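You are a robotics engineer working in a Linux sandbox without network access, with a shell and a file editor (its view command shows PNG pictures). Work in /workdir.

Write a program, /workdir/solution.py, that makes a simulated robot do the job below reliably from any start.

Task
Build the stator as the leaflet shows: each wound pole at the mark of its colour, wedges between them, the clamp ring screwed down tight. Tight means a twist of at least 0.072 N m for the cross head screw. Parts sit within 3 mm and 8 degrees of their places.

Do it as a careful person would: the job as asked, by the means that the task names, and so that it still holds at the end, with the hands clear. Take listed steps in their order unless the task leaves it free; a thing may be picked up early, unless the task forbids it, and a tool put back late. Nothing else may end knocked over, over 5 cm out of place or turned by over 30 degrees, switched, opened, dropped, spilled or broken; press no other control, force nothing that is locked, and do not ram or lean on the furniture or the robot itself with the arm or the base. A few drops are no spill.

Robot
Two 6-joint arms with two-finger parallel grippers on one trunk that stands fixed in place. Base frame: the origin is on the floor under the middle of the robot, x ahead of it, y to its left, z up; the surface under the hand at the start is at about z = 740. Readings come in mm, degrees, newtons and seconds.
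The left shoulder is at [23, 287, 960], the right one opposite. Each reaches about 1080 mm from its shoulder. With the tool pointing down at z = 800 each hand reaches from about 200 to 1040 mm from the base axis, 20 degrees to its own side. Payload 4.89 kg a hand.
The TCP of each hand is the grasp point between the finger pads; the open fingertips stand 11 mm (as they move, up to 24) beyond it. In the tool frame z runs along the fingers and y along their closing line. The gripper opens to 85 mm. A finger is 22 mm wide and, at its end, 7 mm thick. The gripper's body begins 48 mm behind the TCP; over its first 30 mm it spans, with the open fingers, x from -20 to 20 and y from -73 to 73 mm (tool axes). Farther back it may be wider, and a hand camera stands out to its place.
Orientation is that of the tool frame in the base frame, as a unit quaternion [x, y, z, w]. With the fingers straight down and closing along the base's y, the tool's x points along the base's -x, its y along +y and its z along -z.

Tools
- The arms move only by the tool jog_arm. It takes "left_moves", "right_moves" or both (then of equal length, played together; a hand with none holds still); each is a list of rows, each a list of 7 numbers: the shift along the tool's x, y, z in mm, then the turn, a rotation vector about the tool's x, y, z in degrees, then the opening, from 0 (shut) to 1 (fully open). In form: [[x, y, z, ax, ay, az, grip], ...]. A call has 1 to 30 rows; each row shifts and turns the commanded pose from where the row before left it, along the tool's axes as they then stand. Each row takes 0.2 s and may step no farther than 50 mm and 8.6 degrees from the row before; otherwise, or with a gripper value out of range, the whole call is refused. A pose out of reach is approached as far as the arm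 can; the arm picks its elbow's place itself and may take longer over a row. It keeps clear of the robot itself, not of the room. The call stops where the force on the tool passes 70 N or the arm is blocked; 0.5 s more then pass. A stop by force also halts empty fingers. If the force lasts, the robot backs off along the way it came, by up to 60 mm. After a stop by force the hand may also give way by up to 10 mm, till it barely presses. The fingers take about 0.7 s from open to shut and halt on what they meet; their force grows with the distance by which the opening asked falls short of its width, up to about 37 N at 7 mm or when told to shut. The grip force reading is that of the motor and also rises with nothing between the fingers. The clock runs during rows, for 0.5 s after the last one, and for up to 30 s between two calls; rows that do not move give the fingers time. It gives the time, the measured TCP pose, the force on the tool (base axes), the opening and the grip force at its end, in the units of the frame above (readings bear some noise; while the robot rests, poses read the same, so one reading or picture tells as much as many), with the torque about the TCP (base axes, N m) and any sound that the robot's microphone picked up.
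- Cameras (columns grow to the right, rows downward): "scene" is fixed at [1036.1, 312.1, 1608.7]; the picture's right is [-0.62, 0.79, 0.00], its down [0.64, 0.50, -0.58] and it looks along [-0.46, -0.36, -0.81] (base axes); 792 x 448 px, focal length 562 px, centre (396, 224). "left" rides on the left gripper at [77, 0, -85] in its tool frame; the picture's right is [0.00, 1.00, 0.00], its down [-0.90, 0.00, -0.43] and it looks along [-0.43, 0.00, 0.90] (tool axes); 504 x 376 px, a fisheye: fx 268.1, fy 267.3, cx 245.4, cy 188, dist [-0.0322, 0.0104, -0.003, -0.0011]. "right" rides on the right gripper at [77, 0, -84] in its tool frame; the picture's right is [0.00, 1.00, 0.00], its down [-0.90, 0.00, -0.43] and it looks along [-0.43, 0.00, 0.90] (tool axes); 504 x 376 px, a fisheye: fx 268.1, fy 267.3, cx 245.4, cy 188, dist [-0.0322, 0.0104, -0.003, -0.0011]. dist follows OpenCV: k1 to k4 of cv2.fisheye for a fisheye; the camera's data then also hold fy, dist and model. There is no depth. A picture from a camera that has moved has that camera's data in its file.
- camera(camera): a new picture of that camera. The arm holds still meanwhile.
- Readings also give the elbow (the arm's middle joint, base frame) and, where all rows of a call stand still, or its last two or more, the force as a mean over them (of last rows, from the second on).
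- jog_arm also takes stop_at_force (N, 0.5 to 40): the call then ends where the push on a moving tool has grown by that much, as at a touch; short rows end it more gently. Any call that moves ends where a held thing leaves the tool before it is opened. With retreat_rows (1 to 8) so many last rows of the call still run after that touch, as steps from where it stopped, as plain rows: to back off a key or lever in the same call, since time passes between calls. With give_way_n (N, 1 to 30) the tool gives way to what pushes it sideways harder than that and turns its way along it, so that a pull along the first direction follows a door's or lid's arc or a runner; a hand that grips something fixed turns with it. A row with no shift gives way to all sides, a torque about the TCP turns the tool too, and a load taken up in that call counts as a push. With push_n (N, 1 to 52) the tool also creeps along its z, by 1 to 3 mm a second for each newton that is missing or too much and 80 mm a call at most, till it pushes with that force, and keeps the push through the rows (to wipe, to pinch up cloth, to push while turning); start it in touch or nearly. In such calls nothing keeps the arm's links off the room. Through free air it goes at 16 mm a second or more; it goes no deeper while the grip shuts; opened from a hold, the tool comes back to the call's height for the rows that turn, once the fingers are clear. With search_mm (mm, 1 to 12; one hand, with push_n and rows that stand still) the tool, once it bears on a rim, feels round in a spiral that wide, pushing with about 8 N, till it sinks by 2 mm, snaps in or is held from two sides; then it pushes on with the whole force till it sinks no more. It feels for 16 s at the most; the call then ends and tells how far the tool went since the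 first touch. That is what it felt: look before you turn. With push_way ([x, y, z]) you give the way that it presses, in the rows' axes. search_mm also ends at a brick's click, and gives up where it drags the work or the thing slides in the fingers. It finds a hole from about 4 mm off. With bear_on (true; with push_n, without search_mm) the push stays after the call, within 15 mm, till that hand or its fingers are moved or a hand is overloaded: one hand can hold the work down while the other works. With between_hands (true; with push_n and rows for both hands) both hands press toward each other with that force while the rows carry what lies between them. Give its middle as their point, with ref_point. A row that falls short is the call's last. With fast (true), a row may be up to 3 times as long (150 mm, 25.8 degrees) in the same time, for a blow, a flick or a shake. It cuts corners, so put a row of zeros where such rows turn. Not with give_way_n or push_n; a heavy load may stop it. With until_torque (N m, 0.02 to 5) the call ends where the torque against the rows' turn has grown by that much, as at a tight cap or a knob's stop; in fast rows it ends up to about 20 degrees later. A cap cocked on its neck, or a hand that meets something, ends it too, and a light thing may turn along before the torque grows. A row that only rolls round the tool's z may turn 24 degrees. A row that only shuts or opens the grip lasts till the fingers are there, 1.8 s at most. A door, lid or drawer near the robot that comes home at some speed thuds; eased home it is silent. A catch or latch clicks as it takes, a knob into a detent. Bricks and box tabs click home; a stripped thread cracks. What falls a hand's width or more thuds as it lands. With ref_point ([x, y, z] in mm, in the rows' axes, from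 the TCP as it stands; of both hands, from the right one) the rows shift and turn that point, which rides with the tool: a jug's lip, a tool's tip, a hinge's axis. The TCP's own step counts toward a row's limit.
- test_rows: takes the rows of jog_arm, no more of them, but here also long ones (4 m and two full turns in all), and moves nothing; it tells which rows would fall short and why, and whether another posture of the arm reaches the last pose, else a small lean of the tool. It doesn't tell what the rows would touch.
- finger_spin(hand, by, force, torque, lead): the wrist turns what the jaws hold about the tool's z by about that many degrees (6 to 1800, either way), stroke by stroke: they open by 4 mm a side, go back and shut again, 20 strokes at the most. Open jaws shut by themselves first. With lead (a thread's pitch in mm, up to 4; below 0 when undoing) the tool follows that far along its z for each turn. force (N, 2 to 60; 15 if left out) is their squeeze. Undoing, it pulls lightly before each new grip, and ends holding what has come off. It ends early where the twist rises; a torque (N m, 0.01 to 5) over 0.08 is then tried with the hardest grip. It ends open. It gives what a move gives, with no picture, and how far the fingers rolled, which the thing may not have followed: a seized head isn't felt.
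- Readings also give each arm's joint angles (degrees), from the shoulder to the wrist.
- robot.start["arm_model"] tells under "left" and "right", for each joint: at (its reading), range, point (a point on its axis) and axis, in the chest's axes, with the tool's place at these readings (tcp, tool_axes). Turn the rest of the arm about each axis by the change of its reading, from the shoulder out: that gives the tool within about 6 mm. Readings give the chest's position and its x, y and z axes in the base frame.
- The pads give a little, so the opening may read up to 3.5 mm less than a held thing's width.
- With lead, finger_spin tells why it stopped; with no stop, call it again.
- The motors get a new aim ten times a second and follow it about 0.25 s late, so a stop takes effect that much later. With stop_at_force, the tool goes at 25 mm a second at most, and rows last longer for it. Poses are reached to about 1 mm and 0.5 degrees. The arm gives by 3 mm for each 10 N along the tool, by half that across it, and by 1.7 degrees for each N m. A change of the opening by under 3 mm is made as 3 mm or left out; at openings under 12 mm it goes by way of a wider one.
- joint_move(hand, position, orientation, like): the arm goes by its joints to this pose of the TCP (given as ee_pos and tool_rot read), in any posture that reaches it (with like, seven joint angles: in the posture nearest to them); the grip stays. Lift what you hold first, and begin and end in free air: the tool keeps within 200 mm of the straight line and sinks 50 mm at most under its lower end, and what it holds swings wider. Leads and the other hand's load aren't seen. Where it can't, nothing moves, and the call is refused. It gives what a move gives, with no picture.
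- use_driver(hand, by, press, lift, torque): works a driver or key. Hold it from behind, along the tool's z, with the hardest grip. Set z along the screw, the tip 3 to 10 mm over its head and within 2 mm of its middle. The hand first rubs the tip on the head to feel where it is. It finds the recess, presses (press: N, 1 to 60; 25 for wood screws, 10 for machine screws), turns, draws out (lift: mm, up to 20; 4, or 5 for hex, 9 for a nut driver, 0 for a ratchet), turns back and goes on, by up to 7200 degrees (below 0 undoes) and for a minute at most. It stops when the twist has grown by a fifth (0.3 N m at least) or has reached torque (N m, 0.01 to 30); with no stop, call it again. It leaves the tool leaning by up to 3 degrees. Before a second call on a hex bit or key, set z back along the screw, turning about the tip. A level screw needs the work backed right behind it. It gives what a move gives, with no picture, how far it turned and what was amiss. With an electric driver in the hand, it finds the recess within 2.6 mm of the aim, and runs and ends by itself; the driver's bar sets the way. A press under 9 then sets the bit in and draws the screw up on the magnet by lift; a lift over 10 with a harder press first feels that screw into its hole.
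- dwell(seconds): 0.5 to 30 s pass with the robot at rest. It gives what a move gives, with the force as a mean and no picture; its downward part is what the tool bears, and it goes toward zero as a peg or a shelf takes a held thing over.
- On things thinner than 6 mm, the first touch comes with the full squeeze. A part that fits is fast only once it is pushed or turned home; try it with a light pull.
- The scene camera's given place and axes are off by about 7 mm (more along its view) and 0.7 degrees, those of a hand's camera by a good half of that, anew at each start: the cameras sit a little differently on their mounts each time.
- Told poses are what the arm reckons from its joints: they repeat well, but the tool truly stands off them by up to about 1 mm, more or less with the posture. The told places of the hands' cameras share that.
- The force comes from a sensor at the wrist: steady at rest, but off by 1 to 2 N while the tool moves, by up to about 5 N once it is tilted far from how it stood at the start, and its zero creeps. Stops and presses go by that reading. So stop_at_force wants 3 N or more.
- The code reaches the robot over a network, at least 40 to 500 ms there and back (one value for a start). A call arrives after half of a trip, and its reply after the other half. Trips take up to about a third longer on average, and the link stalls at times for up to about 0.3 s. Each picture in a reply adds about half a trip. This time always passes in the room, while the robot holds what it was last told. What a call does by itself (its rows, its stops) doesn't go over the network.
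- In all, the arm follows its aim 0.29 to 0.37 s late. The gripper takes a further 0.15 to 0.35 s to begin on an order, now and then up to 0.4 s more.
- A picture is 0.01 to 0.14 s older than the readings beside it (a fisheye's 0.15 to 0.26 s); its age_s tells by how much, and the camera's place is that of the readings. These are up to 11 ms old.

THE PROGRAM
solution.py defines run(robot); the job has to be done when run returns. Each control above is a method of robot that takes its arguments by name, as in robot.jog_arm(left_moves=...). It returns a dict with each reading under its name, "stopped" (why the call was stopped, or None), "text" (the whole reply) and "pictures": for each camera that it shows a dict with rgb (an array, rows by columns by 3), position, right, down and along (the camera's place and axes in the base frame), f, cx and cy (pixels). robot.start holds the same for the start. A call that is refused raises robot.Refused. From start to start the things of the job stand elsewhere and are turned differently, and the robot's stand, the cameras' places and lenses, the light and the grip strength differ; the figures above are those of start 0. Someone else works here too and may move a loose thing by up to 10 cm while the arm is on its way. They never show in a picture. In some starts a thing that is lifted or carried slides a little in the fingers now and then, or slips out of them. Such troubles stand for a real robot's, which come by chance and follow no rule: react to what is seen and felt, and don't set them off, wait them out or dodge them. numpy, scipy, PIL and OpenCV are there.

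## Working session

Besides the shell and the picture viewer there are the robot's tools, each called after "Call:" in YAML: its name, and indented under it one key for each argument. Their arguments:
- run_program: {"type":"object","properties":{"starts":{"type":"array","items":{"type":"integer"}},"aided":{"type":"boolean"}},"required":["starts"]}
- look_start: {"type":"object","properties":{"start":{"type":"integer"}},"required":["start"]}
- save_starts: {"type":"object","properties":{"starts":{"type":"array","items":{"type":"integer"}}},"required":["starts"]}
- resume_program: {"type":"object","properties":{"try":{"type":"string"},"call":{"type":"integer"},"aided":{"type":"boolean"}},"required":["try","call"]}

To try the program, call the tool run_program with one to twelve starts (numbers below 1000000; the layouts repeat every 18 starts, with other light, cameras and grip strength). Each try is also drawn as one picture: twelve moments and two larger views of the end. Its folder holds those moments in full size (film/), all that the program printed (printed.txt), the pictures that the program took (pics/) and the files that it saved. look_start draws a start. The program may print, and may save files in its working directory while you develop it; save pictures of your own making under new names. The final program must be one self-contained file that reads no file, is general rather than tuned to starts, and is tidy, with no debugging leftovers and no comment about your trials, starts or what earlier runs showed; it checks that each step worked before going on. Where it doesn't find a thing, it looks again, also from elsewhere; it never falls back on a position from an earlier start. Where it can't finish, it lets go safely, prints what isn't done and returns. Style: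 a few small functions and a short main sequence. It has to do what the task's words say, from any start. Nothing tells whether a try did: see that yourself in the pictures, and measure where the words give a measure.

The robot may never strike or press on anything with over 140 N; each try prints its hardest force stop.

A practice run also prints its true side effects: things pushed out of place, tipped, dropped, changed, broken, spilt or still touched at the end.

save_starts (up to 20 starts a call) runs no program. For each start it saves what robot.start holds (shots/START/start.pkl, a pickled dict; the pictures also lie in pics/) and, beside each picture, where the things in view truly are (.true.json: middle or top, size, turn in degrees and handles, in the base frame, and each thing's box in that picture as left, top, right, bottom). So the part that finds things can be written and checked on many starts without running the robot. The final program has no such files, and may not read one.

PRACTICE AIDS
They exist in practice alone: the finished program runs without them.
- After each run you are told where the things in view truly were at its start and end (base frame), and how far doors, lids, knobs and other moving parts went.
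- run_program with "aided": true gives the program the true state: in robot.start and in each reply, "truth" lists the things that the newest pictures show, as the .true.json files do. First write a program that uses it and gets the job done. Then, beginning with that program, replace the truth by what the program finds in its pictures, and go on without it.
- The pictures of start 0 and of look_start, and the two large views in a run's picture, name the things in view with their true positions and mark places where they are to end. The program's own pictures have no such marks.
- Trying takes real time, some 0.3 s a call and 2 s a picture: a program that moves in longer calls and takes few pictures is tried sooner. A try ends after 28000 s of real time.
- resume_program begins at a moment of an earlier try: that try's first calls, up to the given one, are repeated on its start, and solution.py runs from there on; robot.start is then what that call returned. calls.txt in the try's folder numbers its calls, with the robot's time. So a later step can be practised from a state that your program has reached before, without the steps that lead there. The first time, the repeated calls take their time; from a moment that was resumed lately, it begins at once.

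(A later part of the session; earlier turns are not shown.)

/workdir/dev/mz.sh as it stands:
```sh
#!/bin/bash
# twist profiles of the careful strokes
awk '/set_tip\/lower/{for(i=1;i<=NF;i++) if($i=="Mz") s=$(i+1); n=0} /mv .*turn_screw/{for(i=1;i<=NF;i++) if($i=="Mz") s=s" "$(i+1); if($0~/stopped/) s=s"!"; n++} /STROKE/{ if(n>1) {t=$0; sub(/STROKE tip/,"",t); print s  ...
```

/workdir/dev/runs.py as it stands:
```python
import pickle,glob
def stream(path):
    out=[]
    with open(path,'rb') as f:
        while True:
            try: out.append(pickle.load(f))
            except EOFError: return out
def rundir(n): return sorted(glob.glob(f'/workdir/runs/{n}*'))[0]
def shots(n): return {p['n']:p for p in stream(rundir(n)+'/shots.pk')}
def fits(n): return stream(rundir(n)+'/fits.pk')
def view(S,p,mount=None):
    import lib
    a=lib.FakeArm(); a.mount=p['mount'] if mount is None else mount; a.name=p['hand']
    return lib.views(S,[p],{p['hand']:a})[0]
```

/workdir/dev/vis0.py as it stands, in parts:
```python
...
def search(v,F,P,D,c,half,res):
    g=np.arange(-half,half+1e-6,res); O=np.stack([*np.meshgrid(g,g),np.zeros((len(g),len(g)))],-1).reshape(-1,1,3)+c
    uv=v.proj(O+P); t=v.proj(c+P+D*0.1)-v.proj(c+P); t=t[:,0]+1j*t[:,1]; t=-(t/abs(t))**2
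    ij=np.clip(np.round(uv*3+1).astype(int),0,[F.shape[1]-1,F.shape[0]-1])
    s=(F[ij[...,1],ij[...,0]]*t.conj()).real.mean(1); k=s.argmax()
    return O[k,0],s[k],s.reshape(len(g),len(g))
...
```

```bash
cd /workdir; for r in 049_start6000 049_start6004 049_start6009 045_start5010; do echo == $r; bash dev/mz.sh runs/$r | tail -9; done
```

```text
== 049_start6000
 -0.04 -0.07 0.02 -0.02 -0.07 -0.05 -0.05 -0.02 -0.04 -0.05 0.01 -0.03 -0.03 -0.04 -0.05 -0.05 0.02 -0.03 -0.02 -0.03 -0.03 -0.05 -0.01 -0.06 -0.04 -0.04 0.0 -0.06 -0.06 0.0 0.01 0.01 -0.04 -0.05 -0.03 -0.03 0.
 -0.04 -0.07 0.02 -0.02 -0.07 -0.05 -0.05 -0.02 -0.04 -0.05 0.01 -0.03 -0.03 -0.04 -0.05 -0.05 0.02 -0.03 -0.02 -0.03 -0.03 -0.05 -0.01 -0.06 -0.04 -0.04 0.0 -0.06 -0.06 0.0 0.01 0.01 -0.04 -0.05 -0.03 -0.03 0.
 -0.04 -0.07 0.02 -0.02 -0.07 -0.05 -0.05 -0.02 -0.04 -0.05 0.01 -0.03 -0.03 -0.04 -0.05 -0.05 0.02 -0.03 -0.02 -0.03 -0.03 -0.05 -0.01 -0.06 -0.04 -0.04 0.0 -0.06 -0.06 0.0 0.01 0.01 -0.04 -0.05 -0.03 -0.03 0.
 -0.04 -0.07 0.02 -0.02 -0.07 -0.05 -0.05 -0.02 -0.04 -0.05 0.01 -0.03 -0.03 -0.04 -0.05 -0.05 0.02 -0.03 -0.02 -0.03 -0.03 -0.05 -0.01 -0.06 -0.04 -0.04 0.0 -0.06 -0.06 0.0 0.01 0.01 -0.04 -0.05 -0.03 -0.03 0.
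 -0.04 -0.07 0.02 -0.02 -0.07 -0.05 -0.05 -0.02 -0.04 -0.05 0.01 -0.03 -0.03 -0.04 -0.05 -0.05 0.02 -0.03 -0.02 -0.03 -0.03 -0.05 -0.01 -0.06 -0.04 -0.04 0.0 -0.06 -0.06 0.0 0.01 0.01 -0.04 -0.05 -0.03 -0.03 0.
 -0.04 -0.07 0.02 -0.02 -0.07 -0.05 -0.05 -0.02 -0.04 -0.05 0.01 -0.03 -0.03 -0.04 -0.05 -0.05 0.02 -0.03 -0.02 -0.03 -0.03 -0.05 -0.01 -0.06 -0.04 -0.04 0.0 -0.06 -0.06 0.0 0.01 0.01 -0.04 -0.05 -0.03 -0.03 0.
 -0.04 -0.07 0.02 -0.02 -0.07 -0.05 -0.05 -0.02 -0.04 -0.05 0.01 -0.03 -0.03 -0.04 -0.05 -0.05 0.02 -0.03 -0.02 -0.03 -0.03 -0.05 -0.01 -0.06 -0.04 -0.04 0.0 -0.06 -0.06 0.0 0.01 0.01 -0.04 -0.05 -0.03 -0.03 0.
 -0.04 -0.07 0.02 -0.02 -0.07 -0.05 -0.05 -0.02 -0.04 -0.05 0.01 -0.03 -0.03 -0.04 -0.05 -0.05 0.02 -0.03 -0.02 -0.03 -0.03 -0.05 -0.01 -0.06 -0.04 -0.04 0.0 -0.06 -0.06 0.0 0.01 0.01 -0.04 -0.05 -0.03 -0.03 0.
 -0.04 -0.07 0.02 -0.02 -0.07 -0.05 -0.05 -0.02 -0.04 -0.05 0.01 -0.03 -0.03 -0.04 -0.05 -0.05 0.02 -0.03 -0.02 -0.03 -0.03 -0.05 -0.01 -0.06 -0.04 -0.04 0.0 -0.06 -0.06 0.0 0.01 0.01 -0.04 -0.05 -0.03 -0.03 0.
== 049_start6004
 -0.09 -0.12 -0.08 -0.08 -0.09 -0.1 -0.13 -0.11 -0.1 -0.12 0.13 0.11 0.15 0.04 0.02 -0.05 -0.15 -0.19 -0.28 -0.2 -0.21 -0.14 0.07 0.13 0.16 0.11 0.08 0.02 -0.07 -0.2 -0.26 -0.3 -0.23 -0.14 0.09 0.13 0.15 0.11 0
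 -0.09 -0.12 -0.08 -0.08 -0.09 -0.1 -0.13 -0.11 -0.1 -0.12 0.13 0.11 0.15 0.04 0.02 -0.05 -0.15 -0.19 -0.28 -0.2 -0.21 -0.14 0.07 0.13 0.16 0.11 0.08 0.02 -0.07 -0.2 -0.26 -0.3 -0.23 -0.14 0.09 0.13 0.15 0.11 0
 -0.09 -0.12 -0.08 -0.08 -0.09 -0.1 -0.13 -0.11 -0.1 -0.12 0.13 0.11 0.15 0.04 0.02 -0.05 -0.15 -0.19 -0.28 -0.2 -0.21 -0.14 0.07 0.13 0.16 0.11 0.08 0.02 -0.07 -0.2 -0.26 -0.3 -0.23 -0.14 0.09 0.13 0.15 0.11 0
 -0.09 -0.12 -0.08 -0.08 -0.09 -0.1 -0.13 -0.11 -0.1 -0.12 0.13 0.11 0.15 0.04 0.02 -0.05 -0.15 -0.19 -0.28 -0.2 -0.21 -0.14 0.07 0.13 0.16 0.11 0.08 0.02 -0.07 -0.2 -0.26 -0.3 -0.23 -0.14 0.09 0.13 0.15 0.11 0
 -0.09 -0.12 -0.08 -0.08 -0.09 -0.1 -0.13 -0.11 -0.1 -0.12 0.13 0.11 0.15 0.04 0.02 -0.05 -0.15 -0.19 -0.28 -0.2 -0.21 -0.14 0.07 0.13 0.16 0.11 0.08 0.02 -0.07 -0.2 -0.26 -0.3 -0.23 -0.14 0.09 0.13 0.15 0.11 0
 -0.09 -0.12 -0.08 -0.08 -0.09 -0.1 -0.13 -0.11 -0.1 -0.12 0.13 0.11 0.15 0.04 0.02 -0.05 -0.15 -0.19 -0.28 -0.2 -0.21 -0.14 0.07 0.13 0.16 0.11 0.08 0.02 -0.07 -0.2 -0.26 -0.3 -0.23 -0.14 0.09 0.13 0.15 0.11 0
 -0.09 -0.12 -0.08 -0.08 -0.09 -0.1 -0.13 -0.11 -0.1 -0.12 0.13 0.11 0.15 0.04 0.02 -0.05 -0.15 -0.19 -0.28 -0.2 -0.21 -0.14 0.07 0.13 0.16 0.11 0.08 0.02 -0.07 -0.2 -0.26 -0.3 -0.23 -0.14 0.09 0.13 0.15 0.11 0
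 -0.09 -0.12 -0.08 -0.08 -0.09 -0.1 -0.13 -0.11 -0.1 -0.12 0.13 0.11 0.15 0.04 0.02 -0.05 -0.15 -0.19 -0.28 -0.2 -0.21 -0.14 0.07 0.13 0.16 0.11 0.08 0.02 -0.07 -0.2 -0.26 -0.3 -0.23 -0.14 0.09 0.13 0.15 0.11 0
 -0.09 -0.12 -0.08 -0.08 -0.09 -0.1 -0.13 -0.11 -0.1 -0.12 0.13 0.11 0.15 0.04 0.02 -0.05 -0.15 -0.19 -0.28 -0.2 -0.21 -0.14 0.07 0.13 0.16 0.11 0.08 0.02 -0.07 -0.2 -0.26 -0.3 -0.23 -0.14 0.09 0.13 0.15 0.11 0
== 049_start6009
 -0.13 -0.19 -0.14 -0.18 -0.1 -0.06 -0.08 -0.07 -0.16 -0.14 -0.19 -0.17 -0.22 -0.13 -0.04 -0.01 -0.03 -0.08 -0.1 -0.09 -0.08 -0.11 -0.16 -0.17 -0.15 -0.15 -0.12 -0.09 0.0 -0.06 -0.03 -0.09 -0.07 -0.05 -0.11 -0.
 -0.13 -0.19 -0.14 -0.18 -0.1 -0.06 -0.08 -0.07 -0.16 -0.14 -0.19 -0.17 -0.22 -0.13 -0.04 -0.01 -0.03 -0.08 -0.1 -0.09 -0.08 -0.11 -0.16 -0.17 -0.15 -0.15 -0.12 -0.09 0.0 -0.06 -0.03 -0.09 -0.07 -0.05 -0.11 -0.
 -0.13 -0.19 -0.14 -0.18 -0.1 -0.06 -0.08 -0.07 -0.16 -0.14 -0.19 -0.17 -0.22 -0.13 -0.04 -0.01 -0.03 -0.08 -0.1 -0.09 -0.08 -0.11 -0.16 -0.17 -0.15 -0.15 -0.12 -0.09 0.0 -0.06 -0.03 -0.09 -0.07 -0.05 -0.11 -0.
 -0.13 -0.19 -0.14 -0.18 -0.1 -0.06 -0.08 -0.07 -0.16 -0.14 -0.19 -0.17 -0.22 -0.13 -0.04 -0.01 -0.03 -0.08 -0.1 -0.09 -0.08 -0.11 -0.16 -0.17 -0.15 -0.15 -0.12 -0.09 0.0 -0.06 -0.03 -0.09 -0.07 -0.05 -0.11 -0.
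 -0.13 -0.19 -0.14 -0.18 -0.1 -0.06 -0.08 -0.07 -0.16 -0.14 -0.19 -0.17 -0.22 -0.13 -0.04 -0.01 -0.03 -0.08 -0.1 -0.09 -0.08 -0.11 -0.16 -0.17 -0.15 -0.15 -0.12 -0.09 0.0 -0.06 -0.03 -0.09 -0.07 -0.05 -0.11 -0.
 -0.13 -0.19 -0.14 -0.18 -0.1 -0.06 -0.08 -0.07 -0.16 -0.14 -0.19 -0.17 -0.22 -0.13 -0.04 -0.01 -0.03 -0.08 -0.1 -0.09 -0.08 -0.11 -0.16 -0.17 -0.15 -0.15 -0.12 -0.09 0.0 -0.06 -0.03 -0.09 -0.07 -0.05 -0.11 -0.
 -0.13 -0.19 -0.14 -0.18 -0.1 -0.06 -0.08 -0.07 -0.16 -0.14 -0.19 -0.17 -0.22 -0.13 -0.04 -0.01 -0.03 -0.08 -0.1 -0.09 -0.08 -0.11 -0.16 -0.17 -0.15 -0.15 -0.12 -0.09 0.0 -0.06 -0.03 -0.09 -0.07 -0.05 -0.11 -0.
 -0.13 -0.19 -0.14 -0.18 -0.1 -0.06 -0.08 -0.07 -0.16 -0.14 -0.19 -0.17 -0.22 -0.13 -0.04 -0.01 -0.03 -0.08 -0.1 -0.09 -0.08 -0.11 -0.16 -0.17 -0.15 -0.15 -0.12 -0.09 0.0 -0.06 -0.03 -0.09 -0.07 -0.05 -0.11 -0.
 -0.13 -0.19 -0.14 -0.18 -0.1 -0.06 -0.08 -0.07 -0.16 -0.14 -0.19 -0.17 -0.22 -0.13 -0.04 -0.01 -0.03 -0.08 -0.1 -0.09 -0.08 -0.11 -0.16 -0.17 -0.15 -0.15 -0.12 -0.09 0.0 -0.06 -0.03 -0.09 -0.07 -0.05 -0.11 -0.
== 045_start5010
 -0.01 0.01 0.0 0.02 -0.03 0.03 -0.01 -0.01 -0.01 -0.04 -0.03 -0.02 0.03 -0.02 -0.02 -0.01 -0.03 -0.03 -0.04 0.01 0.01 0.28 0.2 0.13 0.06 0.04 0.01 0.01 0.22 0.14 0.07 0.06 0.04 -0.06 -0.04 0.25 0.17 0.09 0.03 
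 -0.01 0.01 0.0 0.02 -0.03 0.03 -0.01 -0.01 -0.01 -0.04 -0.03 -0.02 0.03 -0.02 -0.02 -0.01 -0.03 -0.03 -0.04 0.01 0.01 0.28 0.2 0.13 0.06 0.04 0.01 0.01 0.22 0.14 0.07 0.06 0.04 -0.06 -0.04 0.25 0.17 0.09 0.03 
 -0.01 0.01 0.0 0.02 -0.03 0.03 -0.01 -0.01 -0.01 -0.04 -0.03 -0.02 0.03 -0.02 -0.02 -0.01 -0.03 -0.03 -0.04 0.01 0.01 0.28 0.2 0.13 0.06 0.04 0.01 0.01 0.22 0.14 0.07 0.06 0.04 -0.06 -0.04 0.25 0.17 0.09 0.03 
 -0.01 0.01 0.0 0.02 -0.03 0.03 -0.01 -0.01 -0.01 -0.04 -0.03 -0.02 0.03 -0.02 -0.02 -0.01 -0.03 -0.03 -0.04 0.01 0.01 0.28 0.2 0.13 0.06 0.04 0.01 0.01 0.22 0.14 0.07 0.06 0.04 -0.06 -0.04 0.25 0.17 0.09 0.03 
 -0.01 0.01 0.0 0.02 -0.03 0.03 -0.01 -0.01 -0.01 -0.04 -0.03 -0.02 0.03 -0.02 -0.02 -0.01 -0.03 -0.03 -0.04 0.01 0.01 0.28 0.2 0.13 0.06 0.04 0.01 0.01 0.22 0.14 0.07 0.06 0.04 -0.06 -0.04 0.25 0.17 0.09 0.03 
 -0.01 0.01 0.0 0.02 -0.03 0.03 -0.01 -0.01 -0.01 -0.04 -0.03 -0.02 0.03 -0.02 -0.02 -0.01 -0.03 -0.03 -0.04 0.01 0.01 0.28 0.2 0.13 0.06 0.04 0.01 0.01 0.22 0.14 0.07 0.06 0.04 -0.06 -0.04 0.25 0.17 0.09 0.03 
 -0.01 0.01 0.0 0.02 -0.03 0.03 -0.01 -0.01 -0.01 -0.04 -0.03 -0.02 0.03 -0.02 -0.02 -0.01 -0.03 -0.03 -0.04 0.01 0.01 0.28 0.2 0.13 0.06 0.04 0.01 0.01 0.22 0.14 0.07 0.06 0.04 -0.06 -0.04 0.25 0.17 0.09 0.03 
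 -0.01 0.01 0.0 0.02 -0.03 0.03 -0.01 -0.01 -0.01 -0.04 -0.03 -0.02 0.03 -0.02 -0.02 -0.01 -0.03 -0.03 -0.04 0.01 0.01 0.28 0.2 0.13 0.06 0.04 0.01 0.01 0.22 0.14 0.07 0.06 0.04 -0.06 -0.04 0.25 0.17 0.09 0.03 
 -0.01 0.01 0.0 0.02 -0.03 0.03 -0.01 -0.01 -0.01 -0.04 -0.03 -0.02 0.03 -0.02 -0.02 -0.01 -0.03 -0.03 -0.04 0.01 0.01 0.28 0.2 0.13 0.06 0.04 0.01 0.01 0.22 0.14 0.07 0.06 0.04 -0.06 -0.04 0.25 0.17 0.09 0.03 
```

```bash
cd /workdir; cat > /tmp/w/tq2.py <<'E'
import pickle, sys, glob, numpy as np
from scipy.spatial.transform import Rotation as R
def load(p):
    L=[]
    with open(p,'rb') as f:
        while True:
            try: L.append(pickle.load(f))
            except EOFError: return L
for p in sorted(glob.glob('/workdir/runs/04[3-9]*/moves.pk')):
    M=load(p); strokes=[]; cur=None
    for m in M:
        n='left' if 'left_moves' in m['kw'] else 'right'; r=m['r']; mz=r[n+'_torque'][2]
        w=m['who']
        if w.startswith('turn_screw'):
            if cur is None: cur=[last]
            cur.append(f"{mz:.2f}"+('!' if r['stopped'] else ''))
        else:
            if cur is not None: cur.append(f'| free {mz:.2f}'); strokes.append(cur); cur=None
            last=f'{mz:.2f} |'
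    if strokes:
        print(p.split('/')[3], len(strokes))
        k=[i for i,s in enumerate(strokes) if len(s)>4][:int(sys.argv[1])]
        for i in k: print('   ', i, ' '.join(strokes[i]))
E
python3 /tmp/w/tq2.py 5
```

```text
043_start3002 42
    10 0.10 | 0.06 0.03 0.02 0.04 0.05 0.07 0.06 0.12 0.07 0.04 0.06 -0.09 | free 0.03
    11 0.05 | 0.07 0.11 -0.06 0.07 0.00 0.03 0.14 0.09 0.06 0.09 0.04 0.00 | free -0.05
    12 0.04 | 0.05 0.04 0.01 -0.03 0.05 0.24 -0.02 | free 0.00
    24 0.05 | 0.08 0.01 0.03 0.01 0.07 0.01 0.03 0.14 0.14 -0.03 0.04 -0.05 | free -0.19
    25 0.09 | 0.08 -0.04 0.03 -0.10 0.06 0.00 0.03 0.12 0.04 -0.01 -0.07 -0.10 | free -0.15
043_start3033 79
    21 0.00 | 0.08 0.24 0.21 0.26 0.17 0.05 0.01 | free -0.04
    22 -0.01 | 0.09 0.18 0.21 0.22 0.09 0.04 -0.05 | free -0.01
    23 -0.07 | 0.12 0.14 0.21 0.24 0.14 0.03 -0.01 | free 0.00
    24 0.05 | 0.07 0.24 0.34 0.12 | free 0.20
    25 0.00 | 0.09 0.09 0.32 0.46 0.17 | free 0.24
043_start3034 41
    10 -0.08 | 0.04 0.09 0.17 0.21 0.18 0.08 -0.04 -0.12 -0.11 -0.18 -0.18 -0.13 | free -0.16
    11 -0.10 | 0.02 0.09 0.18 0.19 0.15 0.09 0.05 -0.05 -0.16 -0.14 -0.11 -0.12 | free -0.15
    12 -0.06 | 0.02 0.12 0.22 0.19 0.20 0.17 0.22 0.29 0.34 0.39 0.42 0.29 | free -0.15
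    25 -0.07 | 0.02 0.13 0.20 0.25 0.11 0.05 -0.03 -0.13 -0.18 -0.21 -0.18 -0.19 | free -0.17
    26 -0.07 | 0.06 0.15 0.19 0.17 0.14 0.05 -0.04 -0.09 -0.18 -0.15 -0.16 -0.14 | free -0.11
043_start3057 43
    10 -0.11 | -0.08 -0.12 -0.09 -0.08 -0.03 0.06 0.05 0.11 0.13 0.17 0.11 0.08 | free 0.10
    11 -0.04 | -0.13 -0.08 -0.07 -0.05 0.04 0.05 0.12 0.12 0.08 0.16 0.08 0.09 | free 0.10
    12 -0.05 | -0.11 -0.14 -0.06 -0.02 0.13 0.28 -0.03 | free -0.03
    13 -0.06 | 0.09 0.30 -0.14 | free -0.17
    24 -0.10 | -0.10 -0.10 -0.10 0.03 0.02 0.10 0.08 0.15 0.16 0.15 0.10 0.09 | free 0.06
043_start3064 82
    21 0.11 | 0.11 0.01 -0.04 -0.07 -0.11 -0.09 -0.10 | free -0.10
    22 0.09 | 0.09 0.04 -0.01 -0.04 -0.08 -0.10 -0.06 | free -0.08
    23 0.09 | 0.07 0.00 -0.02 -0.04 -0.05 -0.09 -0.09 | free -0.12
    24 0.08 | 0.06 0.02 -0.02 -0.07 -0.11 -0.09 -0.09 | free -0.13
    25 0.03 | 0.05 0.01 0.07 0.16 0.28 0.32 0.40 | free -0.16
045_start5000 42
    10 0.04 | -0.01 -0.03 -0.07 -0.03 -0.03 -0.04 0.03 0.05 0.03 0.14 0.04 0.09 | free 0.06
    11 0.09 | 0.09 0.04 -0.05 -0.07 -0.07 0.00 0.03 0.10 0.11 0.07 0.09 0.09 | free 0.00
    12 0.08 | 0.01 -0.05 0.02 -0.06 0.05 0.08 0.30 0.41 0.06 | free 0.05
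    13 0.03 | 0.03 -0.02 0.41 -0.08 | free -0.05
    24 0.10 | 0.03 -0.03 -0.05 -0.06 -0.01 0.04 0.05 0.08 0.07 0.14 -0.01 0.03 | free 0.00
045_start5009 44
    10 0.15 | 0.11 0.22 0.26 0.23 0.16 0.14 0.06 0.01 0.01 -0.01 -0.06 0.02 | free -0.04
    11 0.13 | 0.13 0.21 0.21 0.21 0.15 0.21 0.06 -0.03 -0.02 -0.07 -0.05 -0.01 | free 0.00
    12 0.14 | 0.20 0.25 0.18 0.18 0.16 0.26 0.35 0.36 0.46 0.49 0.64 0.38 | free -0.09
    13 0.17 | 0.16 0.24 0.19 0.22 0.17 0.24 0.43 0.06 | free 0.10
    14 0.14 | 0.18 0.17! 0.17 | free 0.10
045_start5010 81
    21 0.36 | 0.28 0.20 0.13 0.06 0.04 0.01 0.01 | free -0.01
    22 0.32 | 0.22 0.14 0.07 0.06 0.04 -0.06 -0.04 | free -0.04
    23 0.31 | 0.25 0.17 0.09 0.03 0.02 -0.01 0.03 | free -0.03
    24 0.32 | 0.26 0.19 0.11 0.07 0.04 0.04 0.06 | free 0.01
    25 0.26 | 0.33 0.34 0.45 0.51 0.65 0.77 -0.04 | free 0.01
045_start5012 83
    21 -0.12 | -0.11 -0.12 -0.07 -0.07 -0.01 0.05 0.07 | free -0.01
    22 -0.05 | -0.11 -0.14 -0.15 -0.04 0.00 0.01 0.05 | free 0.04
    23 -0.09 | -0.13 -0.11 -0.11 -0.04 0.03 0.08 0.07 | free 0.05
    24 -0.08 | -0.13 -0.09 -0.13 -0.08 -0.04 0.07 0.05 | free 0.03
    25 -0.11 | -0.13 -0.11 -0.05 -0.08 0.03 0.08 0.13 | free 0.05
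045_start5013 90
    21 0.06 | 0.06 0.14 0.14 0.17 0.22 0.17 0.24 | free 0.15
    22 0.06 | 0.07 0.17 0.18 0.18 0.20 0.18 0.19 | free 0.15
    23 0.12 | 0.09 0.15 0.21 0.21 0.19 0.21 0.23 | free 0.17
    24 0.07 | 0.15 0.16 0.18 0.17 0.20 0.21 0.22 | free 0.17
    25 0.13 | 0.11 0.18 0.18 0.21 0.21 0.21 0.21 | free 0.18
049_start6000 79
    21 -0.08 | -0.05 -0.01 -0.06 -0.04 -0.04 0.00 -0.06 | free -0.05
    22 -0.01 | -0.06 0.00 0.01 0.01 -0.04 -0.05 -0.03 | free -0.05
    23 -0.05 | -0.03 0.01 -0.02 0.00 -0.01 -0.06 -0.08 | free -0.04
    24 -0.04 | -0.03 0.01 0.10 0.16 0.33 0.47 -0.14 | free -0.06
    47 -0.08 | -0.03 -0.06 -0.02 -0.05 -0.07 -0.05 -0.09 | free -0.06
049_start6004 42
    10 0.05 | 0.13 0.11 0.15 0.04 0.02 -0.05 -0.15 -0.19 -0.28 -0.20 -0.21 -0.14 | free -0.13
    11 0.03 | 0.07 0.13 0.16 0.11 0.08 0.02 -0.07 -0.20 -0.26 -0.30 -0.23 -0.14 | free -0.14
    12 0.08 | 0.09 0.13 0.15 0.11 0.12 0.06 0.11 0.14 0.17 0.35 0.51 -0.27 | free -0.21
    13 0.00 | 0.12 0.06 0.14 0.08 0.06 -0.03! -0.17 | free 0.05
    24 0.04 | 0.11 0.09 0.14 0.14 0.07 0.01 -0.12 -0.25 -0.22 -0.21 -0.20 -0.08 | free -0.01
049_start6007 42
    10 0.00 | 0.08 0.05 0.04 0.00 -0.03 0.04 0.09 0.09 0.17 0.18 0.13 0.19 | free 0.11
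    11 0.11 | 0.04 0.07 0.05 0.00 0.01 0.02 0.05 0.07 0.10 0.16 0.17 0.12 | free 0.11
    12 0.09 | 0.09 0.05 0.04 0.10 0.04 0.16 0.32 0.03 | free 0.04
    13 0.04 | 0.09 0.35 -0.01 | free 0.02
    24 0.09 | 0.08 0.03 -0.03 -0.07 -0.03 0.01 0.01 0.11 0.18 0.22 0.22 0.15 | free 0.14
049_start6008 6
    1 -0.32 | -0.31 -0.16 -0.08 0.10 0.02 | free 0.02
    3 -0.32 | -0.26 -0.21 -0.03 0.14 0.07 | free 0.07
    5 -0.24 | -0.19 -0.06 0.10 -0.02 | free 0.01
049_start6009 43
    10 -0.22 | -0.19 -0.17 -0.22 -0.13 -0.04 -0.01 -0.03 -0.08 -0.10 -0.09 -0.08 -0.11 | free -0.08
    11 -0.18 | -0.16 -0.17 -0.15 -0.15 -0.12 -0.09 0.00 -0.06 -0.03 -0.09 -0.07 -0.05 | free -0.09
    12 -0.17 | -0.11 -0.12 -0.17 -0.19 -0.05 0.03 0.22 -0.08 | free -0.11
    13 -0.25 | -0.23 0.17 -0.21 | free -0.18
    24 -0.24 | -0.23 -0.17 -0.17 -0.10 -0.07 0.00 -0.08 0.02 -0.02 -0.13 -0.11 -0.17 | free -0.10
```

```bash
cd /workdir; cat > /tmp/w/tq3.py <<'E'
import re, glob, numpy as np
for p in sorted(glob.glob('/workdir/runs/0[34]*/log.txt')):
    S=[]
    for l in open(p):
        m=re.search(r'STROKE tip \[(.*?)\] -> \[(.*?)\] (held)? ?(.*)',l)
        if m: S.append((float(m[1].split(',')[2]), float(m[2].split(',')[2]), bool(m[3])))
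    if len(S)<20: continue
    out=[]; start=0
    for i,s in enumerate(S):
        if s[2] and i>0 and S[i-1][2] and (i+1==len(S) or not S[i+1][2]):
            out.append(f"n{i+1-start} {S[start][1]:.1f},{S[start+1][1]:.1f} -> {S[i-1][1]:.1f},{s[1]:.1f} ({sum(x[2] for x in S[start:i+1])})"); start=i+1
    print(p.split('/')[3].ljust(14), ' | '.join(out))
E
python3 /tmp/w/tq3.py
```

```text
031_start1018  n14 -2.3,-2.8 -> -7.8,-7.4 (2) | n14 -3.0,-2.9 -> -7.4,-7.3 (2) | n14 -2.9,-3.0 -> -7.7,-7.4 (2)
031_start1019  n14 -1.0,-2.1 -> -6.9,-6.2 (2) | n27 -1.4,-1.8 -> -5.9,-6.4 (2) | n26 -2.1,-2.0 -> -6.3,-6.4 (2)
031_start1020  n21 -9.0,-9.3 -> -8.6,-8.4 (2) | n14 -3.6,-4.1 -> -8.5,-8.2 (2) | n15 -3.4,-0.8 -> -9.0,-7.9 (2)
031_start1021  n14 -2.1,-2.0 -> -6.9,-7.1 (2) | n15 -1.0,-2.3 -> -6.7,-6.8 (2) | n14 -2.2,-2.2 -> -7.1,-7.2 (2)
031_start1022  n14 -2.4,-3.5 -> -7.6,-7.3 (2) | n14 -2.7,-3.2 -> -7.6,-8.2 (3) | n14 -2.6,-2.7 -> -7.7,-7.3 (2)
043_start3002  n14 -2.9,-3.8 -> -7.6,-7.5 (2) | n14 -3.0,-3.3 -> -8.2,-7.9 (2) | n14 -4.0,-3.4 -> -7.8,-7.8 (2)
043_start3033  n26 -0.6,-1.9 -> -6.2,-7.3 (2) | n26 -1.5,-1.6 -> -6.3,-6.7 (2) | n27 -0.8,-0.8 -> -6.0,-6.4 (2)
043_start3034  n15 -3.1,-3.8 -> -8.1,-7.7 (2) | n14 -3.0,-4.0 -> -7.9,-7.6 (2)
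043_start3057  n14 -2.4,-2.8 -> -6.3,-6.8 (2) | n15 -1.6,-2.8 -> -6.8,-6.8 (2) | n14 -2.1,-2.8 -> -7.0,-6.7 (2)
043_start3064  n28 -8.2,0.5 -> -6.4,-6.7 (2) | n27 -1.7,-2.0 -> -6.8,-6.2 (2) | n27 -2.2,-1.9 -> -6.4,-5.8 (2)
045_start5000  n14 -2.5,-2.6 -> -7.0,-7.6 (2) | n14 -1.8,-3.0 -> -7.2,-6.4 (2) | n14 -2.5,-2.4 -> -7.4,-7.1 (2)
045_start5009  n15 -3.2,-0.9 -> -7.5,-8.2 (2) | n14 -2.5,-3.6 -> -11.8,-7.9 (2) | n15 -2.9,-3.7 -> -7.8,-7.3 (2)
045_start5010  n27 -1.3,-1.7 -> -6.3,-6.5 (2) | n27 -2.0,-1.6 -> -6.3,-6.2 (2) | n27 -2.0,-1.7 -> -6.6,-6.8 (2)
045_start5012  n30 -1.1,1.2 -> -5.9,-6.0 (2) | n26 -1.4,-1.1 -> -6.1,-6.1 (2) | n27 -0.2,-1.0 -> -5.7,-5.2 (2)
045_start5013  n30 0.8,-2.5 -> -7.1,-7.5 (3) | n31 -2.4,-0.5 -> -7.6,-7.7 (3) | n29 -2.3,-2.7 -> -7.1,-7.0 (3)
049_start6000  n26 -1.9,-2.3 -> -6.8,-7.2 (2) | n26 -2.1,-2.1 -> -7.5,-7.7 (2) | n27 -2.0,-1.9 -> -7.6,-7.2 (2)
049_start6004  n14 -2.0,-2.3 -> -6.6,-6.4 (2) | n14 -1.6,-2.5 -> -6.0,-6.6 (2) | n14 0.6,-2.1 -> -6.6,-6.3 (2)
049_start6007  n14 -3.5,-3.5 -> -8.4,-7.2 (2) | n14 -3.2,-3.6 -> -7.5,-7.4 (2) | n14 -2.9,-3.1 -> -7.7,-7.3 (2)
049_start6009  n14 -3.2,-3.2 -> -8.0,-7.2 (2) | n14 -3.2,-3.7 -> -7.6,-7.8 (2) | n15 -3.2,-3.4 -> -7.8,-7.5 (2)
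```

```bash
cd /workdir; awk -F'[[ ]' '$2>=392 && $2<=425' runs/049_start6003/log.txt | cut -c1-260 | head -70; ls runs/049_start6003 runs/049_start6003/film; tail -30 runs/049_start6003/printed.txt | cut -c1-200 | sort | uniq -c
```

```text
[392 685s]   mv lower/jog r 15 {'stop_at_force': 4} [828.0, -24.7, 826.3] F [0.4, -0.9, 1.2] Mz -0.01 w 0.0 stopped in row 14 (right hand): the force on the tool changed by as much as was asked; the commanded pose now  
[393 686s]   mv press_home/jog r 2  [828.0, -24.4, 858.2] F [0.2, -0.6, 0.0] Mz -0.02 w 0.0  
[393 686s] SEAT screw ([-0.8, 0.9, 0.0], 0, [785.0, 803.0])
[393 686s] STATE screw
[393 686s] PLAN screw [674.0, -315.0, 744.0] ('right', 15.0, [941.0, -92.0, 785.0], [-6.0, 452.0, 784.0, -12.0, 9.0, 35.0])
[393 686s] PLAN screw [674.0, -315.0, 744.0] ('right', 15.0, [941.0, -92.0, 785.0], [-6.0, 452.0, 784.0, -12.0, 9.0, 35.0])
[394 688s]   mv fingers/jog r 1  [828.1, -24.4, 858.1] F [0.3, -0.6, 0.1] Mz -0.02 w 20.8  
[395 690s]   mv travel/jog r 10  [661.6, -320.5, 859.4] F [0.9, 0.3, 0.3] Mz -0.01 w 20.8  
[396 691s]   mv travel/jog r 1  [663.8, -321.6, 832.7] F [0.8, -0.4, 0.5] Mz 0.01 w 20.8  
[397 691s] FIT bring/approach screw pic [44] 0.20->0.39 d [0.7, -2.1, 0.0, 0.0, 0.0, 0.0] at [674.9, -316.9, 744.0] 0 
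[397 691s] PLAN screw [675.0, -317.0, 744.0] ('right', 15.0, [941.0, -92.0, 785.0], [-6.0, 452.0, 784.0, -12.0, 9.0, 35.0])
[398 693s]   mv take/jog r 2  [670.1, -319.6, 808.1] F [0.9, 0.0, 0.6] Mz 0.01 w 20.8  
[399 695s]   mv take/jog r 9 {'stop_at_force': 5} [675.4, -316.4, 785.2] F [0.9, 0.1, 0.3] Mz 0.01 w 20.8  
[400 696s]   mv fingers/jog r 1  [675.4, -316.4, 785.2] F [0.8, 0.2, 0.7] Mz 0.0 w 8.4  
[401 698s]   mv take/jog r 3  [675.3, -316.4, 809.8] F [1.0, 0.4, 0.5] Mz -0.02 w 8.4  
[402 699s]   mv travel/jog r 2  [674.9, -316.8, 860.6] F [0.7, 0.2, 0.1] Mz -0.01 w 8.4  
[403 702s]   mv travel/jog r 10  [941.3, -89.8, 860.8] F [1.0, -0.2, 0.1] Mz 0.02 w 8.8  
[404 702s] FIT see_held/see_held screw pic [45] 0.32->0.44 d [1.0, -1.0, -0.0, -0.0, 0.0, -0.0] at [942.1, -90.6, 819.6] 0 
[404 702s] FIT set_in/seeming_shift clamp ring pic [45] 0.54->0.69 d [-1.3, 0.3, -0.0, 0.0, 0.0, 0.0] at [864.1, -90.7, 788.0] 90 | true clamp rin d[-12.5, 7.8, 0.0] yaw 30.0 tilt 0 z [788.0, 798.0]
[405 703s]   mv set_in/jog r 1  [939.4, -91.0, 843.7] F [1.3, -0.4, 0.7] Mz 0.02 w 8.8  
[406 706s]   mv lower/jog r 11 {'stop_at_force': 4} [939.3, -91.1, 827.4] F [-1.3, -0.3, 3.9] Mz 0.0 w 0.0 stopped in row 11 (right hand): the force on the tool changed by as much as was asked; the commanded pose now  
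[406 706s] FAILURE the screw slipped out of the fingers
[407 707s]   mv travel/jog r 3  [939.2, -91.0, 904.3] F [1.1, -0.2, 0.6] Mz 0.0 w 0.0 stopped in row 3 (right hand): the held thing left the tool; the commanded pose is now the measured one 
[407 707s] FAILURE the right arm was stopped on its way
[408 708s]   mv travel/jog r 1  [938.9, -91.4, 929.3] F [0.9, 0.2, 0.0] Mz -0.01 w 0.0  
[409 712s]   mv travel/jog r 20  [349.1, -399.2, 1148.8] F [0.3, -0.1, 0.2] Mz -0.03 w 0.0  
[410 717s]   mv travel/jog l 18  [869.9, 98.6, 1078.2] F [-0.8, 0.5, 0.9] Mz 0.0 w 0.0  
[412 718s]   mv travel/jog l 4  [719.5, 100.8, 1080.6] F [-0.3, -0.2, 1.3] Mz 0.02 w 0.0  
[414 721s]   mv travel/jog l 6  [500.0, 99.1, 1080.1] F [-0.4, 0.5, 1.4] Mz 0.01 w 0.0  
[416 724s]   mv travel/jog l 11  [351.2, 400.5, 1150.5] F [-0.4, 0.2, 1.6] Mz 0.02 w 0.0  
[417 728s]   mv travel/jog r 18  [868.7, -99.5, 1076.9] F [0.7, 0.2, 0.8] Mz -0.04 w 0.0  
[419 730s]   mv travel/jog r 4  [720.8, -100.1, 1080.1] F [0.9, -0.7, 0.0] Mz 0.0 w 0.0  
[421 732s]   mv travel/jog r 6  [499.4, -99.8, 1080.8] F [0.5, -0.6, -0.5] Mz 0.01 w 0.0  
[423 735s]   mv travel/jog r 11  [349.8, -398.7, 1149.7] F [0.6, -0.5, -0.6] Mz -0.01 w 0.0  
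[423 735s] FIT sightings/locate screw pic [49, 50] 0.21->0.32 d [4.5, 5.1, 0.0, 0.0, 0.0, 0.0] at [750.5, -298.9, 744.0] 0 
[423 735s] FIT sightings/locate screw pic [49, 50] 0.23->0.31 d [3.5, 1.9, 0.0, 0.0, 0.0, 0.0] at [749.5, -350.1, 744.0] 0 
[424 741s]   mv travel/jog r 13  [744.1, -332.8, 928.9] F [0.5, -0.1, 0.6] Mz -0.01 w 0.0  
[425 742s]   mv travel/jog r 3  [744.4, -332.8, 823.8] F [0.4, -0.6, 0.2] Mz -0.01 w 0.0  
runs/049_start6003:
calls.txt
film
film.png
fits.pk
log.txt
moves.pk
pics
printed.txt
shots.pk
solution.py
state1015.pkl
state108.pkl
state1110.pkl
state1199.pkl
state1269.pkl
state131.pkl
state1359.pkl
state1438.pkl
state1517.pkl
state152.pkl
state1596.pkl
state1622.pkl
state1701.pkl
state172.pkl
state1780.pkl
state1806.pkl
state1885.pkl
state195.pkl
state1974.pkl
state2049.pkl
state2128.pkl
state218.pkl
state2219.pkl
state2307.pkl
state2332.pkl
state240.pkl
state2427.pkl
state2506.pkl
state261.pkl
state282.pkl
state303.pkl
state323.pkl
state346.pkl
state36.pkl
state370.pkl
state393.pkl
state497.pkl
state569.pkl
state61.pkl
state660.pkl
state739.pkl
state820.pkl
state83.pkl
state911.pkl
state990.pkl

runs/049_start6003/film:
00_0s.png
01_105s.png
02_211s.png
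03_515s.png
04_876s.png
05_1200s.png
06_1649s.png
07_2260s.png
08_2927s.png
09_3603s.png
10_4210s.png
11_4894s.png
     22 Looking again: a screw was not found.
      5 Looking again: no hand can take the screw where it is needed.
      1 Looking again: the right arm was stopped on its way.
      1 Looking again: the screw is not where it was.
      1 Stopped, as too many tries failed. Not done: screw (1 to put in), screw (3 to tighten).
```

```bash
cd /workdir; cat > /tmp/w/tr.py <<'E'
import pickle, sys, numpy as np
def load(p):
    L=[]
    with open(p,'rb') as f:
        while True:
            try: L.append(pickle.load(f))
            except EOFError: return L
run=sys.argv[1]; lo=int(sys.argv[2]); hi=int(sys.argv[3]); name=sys.argv[4]
for m in load(f'/workdir/runs/{run}/shots.pk'):
    if lo<=m['call']<=hi:
        print(m['n'], m['call'], m['tag'], [(t['centre'], t['tilt']) for t in m['truth'] or [] if name in t['name']])
E
python3 /tmp/w/tr.py 049_start6003 392 440 screw; cat dev/pics.py
```

```text
44 397 bring/approach [([827.0, -156.0, 794.0], 0), ([827.0, -24.0, 794.0], 0)]
45 404 see_held/see_held [([827.0, -156.0, 794.0], 0), ([827.0, -24.0, 794.0], 0)]
46 411 take_breath/survey [([827.0, -156.0, 794.0], 0), ([827.0, -24.0, 794.0], 0)]
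47 413 take_breath/survey [([827.0, -156.0, 794.0], 0), ([827.0, -24.0, 794.0], 0)]
48 415 take_breath/survey [([827.0, -156.0, 794.0], 0), ([827.0, -24.0, 794.0], 0)]
49 418 take_breath/survey [([827.0, -156.0, 794.0], 0), ([827.0, -24.0, 794.0], 0)]
50 420 take_breath/survey [([827.0, -156.0, 794.0], 0), ([827.0, -24.0, 794.0], 0)]
51 422 take_breath/survey [([827.0, -156.0, 794.0], 0), ([827.0, -24.0, 794.0], 0), ([941.0, -90.0, 794.0], 0)]
52 426 examine/views_round [([827.0, -156.0, 794.0], 0), ([827.0, -24.0, 794.0], 0), ([941.0, -90.0, 794.0], 0)]
53 429 examine/views_round [([827.0, -156.0, 794.0], 0), ([827.0, -24.0, 794.0], 0), ([941.0, -90.0, 794.0], 0)]
54 432 examine/views_round [([827.0, -156.0, 794.0], 0), ([827.0, -24.0, 794.0], 0)]
55 435 examine/views_round [([827.0, -156.0, 794.0], 0), ([827.0, -24.0, 794.0], 0), ([941.0, -90.0, 794.0], 0)]
56 438 examine/views_round [([827.0, -156.0, 794.0], 0), ([827.0, -24.0, 794.0], 0)]
import sys; sys.path.insert(0,'/workdir/dev')
import runs, numpy as np
from PIL import Image
# pics.py RUN scale cols n...
S=runs.shots(sys.argv[1]); sc=float(sys.argv[2]); cols=int(sys.argv[3])
ims=[Image.fromarray(S[int(n)]['rgb']) for n in sys.argv[4:]]
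ims=[i.resize((int(i.width*sc),int(i.height*sc)),Image.LANCZOS) for i in ims]
w,h=ims[0].size; W=Image.new('RGB',(w*cols,h*((len(ims)+cols-1)//cols)))
for n,i in enumerate(ims): W.paste(i,((n%cols)*w,(n//cols)*h))
W.save('/tmp/m.png')
```

```bash
cd /workdir; for f in runs/0[2-4]*/log.txt; do grep -B1 'FAILURE the .* slipped out' $f | grep -v '^--' | cut -c1-150 | sed "s#^#$(basename $(dirname $f)) #"; done | grep -v '^04[78]\|^03[89]\|^04[012]' | head -70; ls runs | wc -l
```

```text
027_start13 [62 116s]   mv set_in/travel r 13  [674.3, -18.2, 890.3] F [-0.6, 0.0, -0.1] Mz 0.0 w 0.0 stopped in row 5 (right hand): the held thing left the tool;
027_start13 [62 116s] FAILURE the red pole slipped out of the fingers
027_start14 [80 171s]   mv bring/take r 3  [741.4, 56.9, 835.7] F [0.0, 0.3, -0.4] Mz -0.02 w 0.0 stopped in row 3 (right hand): the held thing left the tool; the
027_start14 [80 171s] FAILURE the red pole slipped out of the fingers
027_start14 [129 288s]   mv set_in/travel r 2  [895.0, -158.9, 890.6] F [0.2, 0.1, -0.1] Mz -0.02 w 0.0 stopped in row 2 (right hand): the held thing left the too
027_start14 [129 288s] FAILURE the yellow pole slipped out of the fingers
027_start9 [107 218s]   mv bring/take l 3  [844.5, 42.3, 837.3] F [-0.9, -0.6, 0.1] Mz 0.02 w 0.0 stopped in row 3 (left hand): the held thing left the tool; the
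027_start9 [107 218s] FAILURE the red pole slipped out of the fingers
028_start13 [276 508s]   mv travel/jog r 10  [620.6, 92.0, 840.1] F [-1.9, -5.1, -0.1] Mz 0.45 w 0.0 stopped in row 10 (right hand): the held thing left the tool;
028_start13 [276 508s] FAILURE the blue pole slipped out of the fingers
028_start14 [84 198s]   mv take/jog r 3  [792.7, -33.8, 835.7] F [0.0, 0.4, -0.7] Mz 0.0 w 0.0 stopped in row 3 (right hand): the held thing left the tool; the co
028_start14 [84 198s] FAILURE the red pole slipped out of the fingers
028_start14 [208 484s]   mv travel/jog r 11  [882.3, -227.5, 840.3] F [-1.7, 2.0, 1.4] Mz -0.23 w 0.0 stopped in row 4 (right hand): the held thing left the tool;
028_start14 [208 484s] FAILURE the blue pole slipped out of the fingers
028_start6 [203 478s]   mv travel/jog r 20  [779.5, 117.1, 892.3] F [-0.6, -0.1, -0.4] Mz 0.01 w 0.0 stopped in row 7 (right hand): the held thing left the tool;
028_start6 [203 478s] FAILURE the blue pole slipped out of the fingers
028_start9 [247 486s]   mv travel/jog r 18  [824.1, 22.4, 893.2] F [-0.2, -0.2, -0.1] Mz 0.03 w 0.0 stopped in row 8 (right hand): the held thing left the tool; 
028_start9 [247 486s] FAILURE the blue pole slipped out of the fingers
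031_start1023 [423 710s]   mv travel/jog r 8  [603.1, -35.2, 857.3] F [-0.4, 0.6, 0.0] Mz 0.01 w 0.0 stopped in row 5 (right hand): the held thing left the tool; th
031_start1023 [423 710s] FAILURE the screw slipped out of the fingers
036_start1023 [873 1636s]   mv travel/jog r 19  [844.9, -211.2, 796.7] F [0.3, 1.3, -0.5] Mz -0.03 w 0.0 stopped in row 12 (right hand): the held thing left the too
036_start1023 [873 1636s] FAILURE the wedge slipped out of the fingers
036_start1023 [909 1710s]   mv travel/jog r 7  [758.3, -61.6, 795.3] F [1.0, 1.4, -0.9] Mz -0.04 w 0.0 stopped in row 4 (right hand): the held thing left the tool; 
036_start1023 [909 1710s] FAILURE the wedge slipped out of the fingers
043_start2006 [270 512s]   mv travel/jog r 16  [765.3, -271.4, 888.7] F [-0.7, -0.5, -0.5] Mz 0.01 w 0.0 stopped in row 4 (right hand): the held thing left the tool
043_start2006 [270 512s] FAILURE the wedge slipped out of the fingers
043_start3002 [165 324s]   mv travel/jog l 2  [985.9, 33.5, 892.3] F [0.1, -0.4, -1.1] Mz 0.0 w 0.0 stopped in row 2 (left hand): the held thing left the tool; the 
043_start3002 [165 324s] FAILURE the blue pole slipped out of the fingers
043_start3033 [98 209s]   mv travel/jog l 11  [851.0, 10.2, 893.6] F [-0.6, -1.2, -1.4] Mz 0.04 w 0.0 stopped in row 5 (left hand): the held thing left the tool; th
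043_start3033 [98 209s] FAILURE the red pole slipped out of the fingers
043_start3033 [270 593s]   mv travel/jog l 5  [841.2, 263.3, 974.3] F [0.7, -1.9, -2.4] Mz -0.01 w 0.0 stopped in row 5 (left hand): the held thing left the tool; t
043_start3033 [270 593s] FAILURE the blue pole slipped out of the fingers
043_start3034 [46 104s]   mv travel/jog r 5  [734.1, -149.6, 833.0] F [-0.4, -0.2, 0.2] Mz -0.01 w 13.7 stopped in row 3 (right hand): the held thing left the tool;
043_start3034 [46 104s] FAILURE the disc slipped out of the fingers
043_start3034 [836 1506s]   mv travel/jog r 17  [955.4, -173.2, 1013.2] F [2.3, 0.7, -1.5] Mz -0.06 w 0.0 stopped in row 17 (right hand): the held thing left the to
043_start3034 [836 1506s] FAILURE the driver slipped out of the fingers
044_start4034 [721 1624s]   mv take/jog r 3  [740.1, -185.8, 787.6] F [-0.7, -1.2, 0.0] Mz -0.11 w 0.0 stopped in row 3 (right hand): the held thing left the tool; 
044_start4034 [721 1624s] FAILURE the wedge slipped out of the fingers
044_start4034 [755 1703s]   mv take/jog r 3  [736.8, -189.4, 787.6] F [-1.0, -1.2, 0.2] Mz -0.14 w 0.0 stopped in row 3 (right hand): the held thing left the tool; 
044_start4034 [755 1703s] FAILURE the wedge slipped out of the fingers
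044_start4034 [945 2188s]   mv take/jog l 3  [671.0, 94.8, 789.3] F [2.5, -3.2, 0.7] Mz -0.01 w 0.0 stopped in row 3 (left hand): the held thing left the tool; the 
044_start4034 [945 2188s] FAILURE the wedge slipped out of the fingers
044_start4034 [1004 2314s]   mv take/jog r 3  [736.2, -189.0, 787.5] F [-0.9, -0.9, 0.3] Mz -0.13 w 1.3 stopped in row 3 (right hand): the held thing left the tool;
044_start4034 [1004 2314s] FAILURE the wedge slipped out of the fingers
044_start4034 [1038 2393s]   mv take/jog r 3  [734.6, -189.3, 788.3] F [-1.1, -0.6, 0.6] Mz -0.14 w 0.0 stopped in row 3 (right hand): the held thing left the tool;
044_start4034 [1038 2393s] FAILURE the wedge slipped out of the fingers
044_start4034 [1072 2471s]   mv take/jog r 3  [734.3, -187.9, 787.4] F [-1.1, -1.3, 0.5] Mz -0.14 w 0.0 stopped in row 3 (right hand): the held thing left the tool;
044_start4034 [1072 2471s] FAILURE the wedge slipped out of the fingers
044_start4034 [1107 2552s]   mv take/jog r 3  [733.7, -188.2, 787.6] F [-1.1, -1.7, -0.1] Mz -0.13 w 0.0 stopped in row 3 (right hand): the held thing left the tool
044_start4034 [1107 2552s] FAILURE the wedge slipped out of the fingers
044_start4034 [1142 2636s]   mv take/jog r 3  [734.3, -188.8, 787.6] F [-1.0, -1.2, 0.3] Mz -0.13 w 0.0 stopped in row 3 (right hand): the held thing left the tool;
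044_start4034 [1142 2636s] FAILURE the wedge slipped out of the fingers
044_start4034 [1177 2728s]   mv take/jog l 3  [670.3, 93.5, 789.7] F [2.8, -3.3, 1.1] Mz 0.04 w 0.0 stopped in row 3 (left hand): the held thing left the tool; the 
044_start4034 [1177 2728s] FAILURE the wedge slipped out of the fingers
044_start4034 [1210 2806s]   mv take/jog r 3  [734.3, -186.5, 787.6] F [-1.2, -1.0, 0.9] Mz -0.14 w 0.0 stopped in row 3 (right hand): the held thing left the tool;
044_start4034 [1210 2806s] FAILURE the wedge slipped out of the fingers
044_start4037 [197 487s]   mv travel/jog r 3  [725.3, 35.7, 898.8] F [1.3, 2.0, -0.3] Mz -0.16 w 0.0 stopped in row 3 (right hand): the held thing left the tool; th
044_start4037 [197 487s] FAILURE the red pole slipped out of the fingers
044_start4037 [1209 2748s]   mv take/jog r 3  [441.1, -174.8, 794.1] F [1.2, -0.1, 0.1] Mz 0.05 w 0.0 stopped in row 3 (right hand): the held thing left the tool; t
044_start4037 [1209 2748s] FAILURE the clamp ring slipped out of the fingers
045_start5010 [164 341s]   mv travel/jog r 20  [800.8, 51.6, 892.2] F [0.4, 0.2, 0.4] Mz 0.0 w 0.0 stopped in row 11 (right hand): the held thing left the tool; the
045_start5010 [164 341s] FAILURE the blue pole slipped out of the fingers
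046_start5001 [272 701s]   mv set_in/jog r 1  [561.4, -16.4, 830.7] F [0.7, 0.3, 0.4] Mz -0.08 w 0.0 stopped in row 1 (right hand): the held thing left the tool; th
046_start5001 [272 701s] FAILURE the blue pole slipped out of the fingers
049_start6003 [406 706s]   mv lower/jog r 11 {'stop_at_force': 4} [939.3, -91.1, 827.4] F [-1.3, -0.3, 3.9] Mz 0.0 w 0.0 stopped in row 11 (right hand): the force o
049_start6003 [406 706s] FAILURE the screw slipped out of the fingers
049_start6004 [113 221s]   mv take/jog r 3  [890.4, 25.4, 837.2] F [0.5, 0.5, -0.3] Mz -0.02 w 0.0 stopped in row 3 (right hand): the held thing left the tool; the 
049_start6004 [113 221s] FAILURE the yellow pole slipped out of the fingers
049_start6004 [150 332s]   mv travel/jog r 6  [675.9, -138.9, 891.7] F [-0.4, 0.3, 0.3] Mz 0.0 w 0.0 stopped in row 6 (right hand): the held thing left the tool; th
049_start6004 [150 332s] FAILURE the yellow pole slipped out of the fingers
105
```

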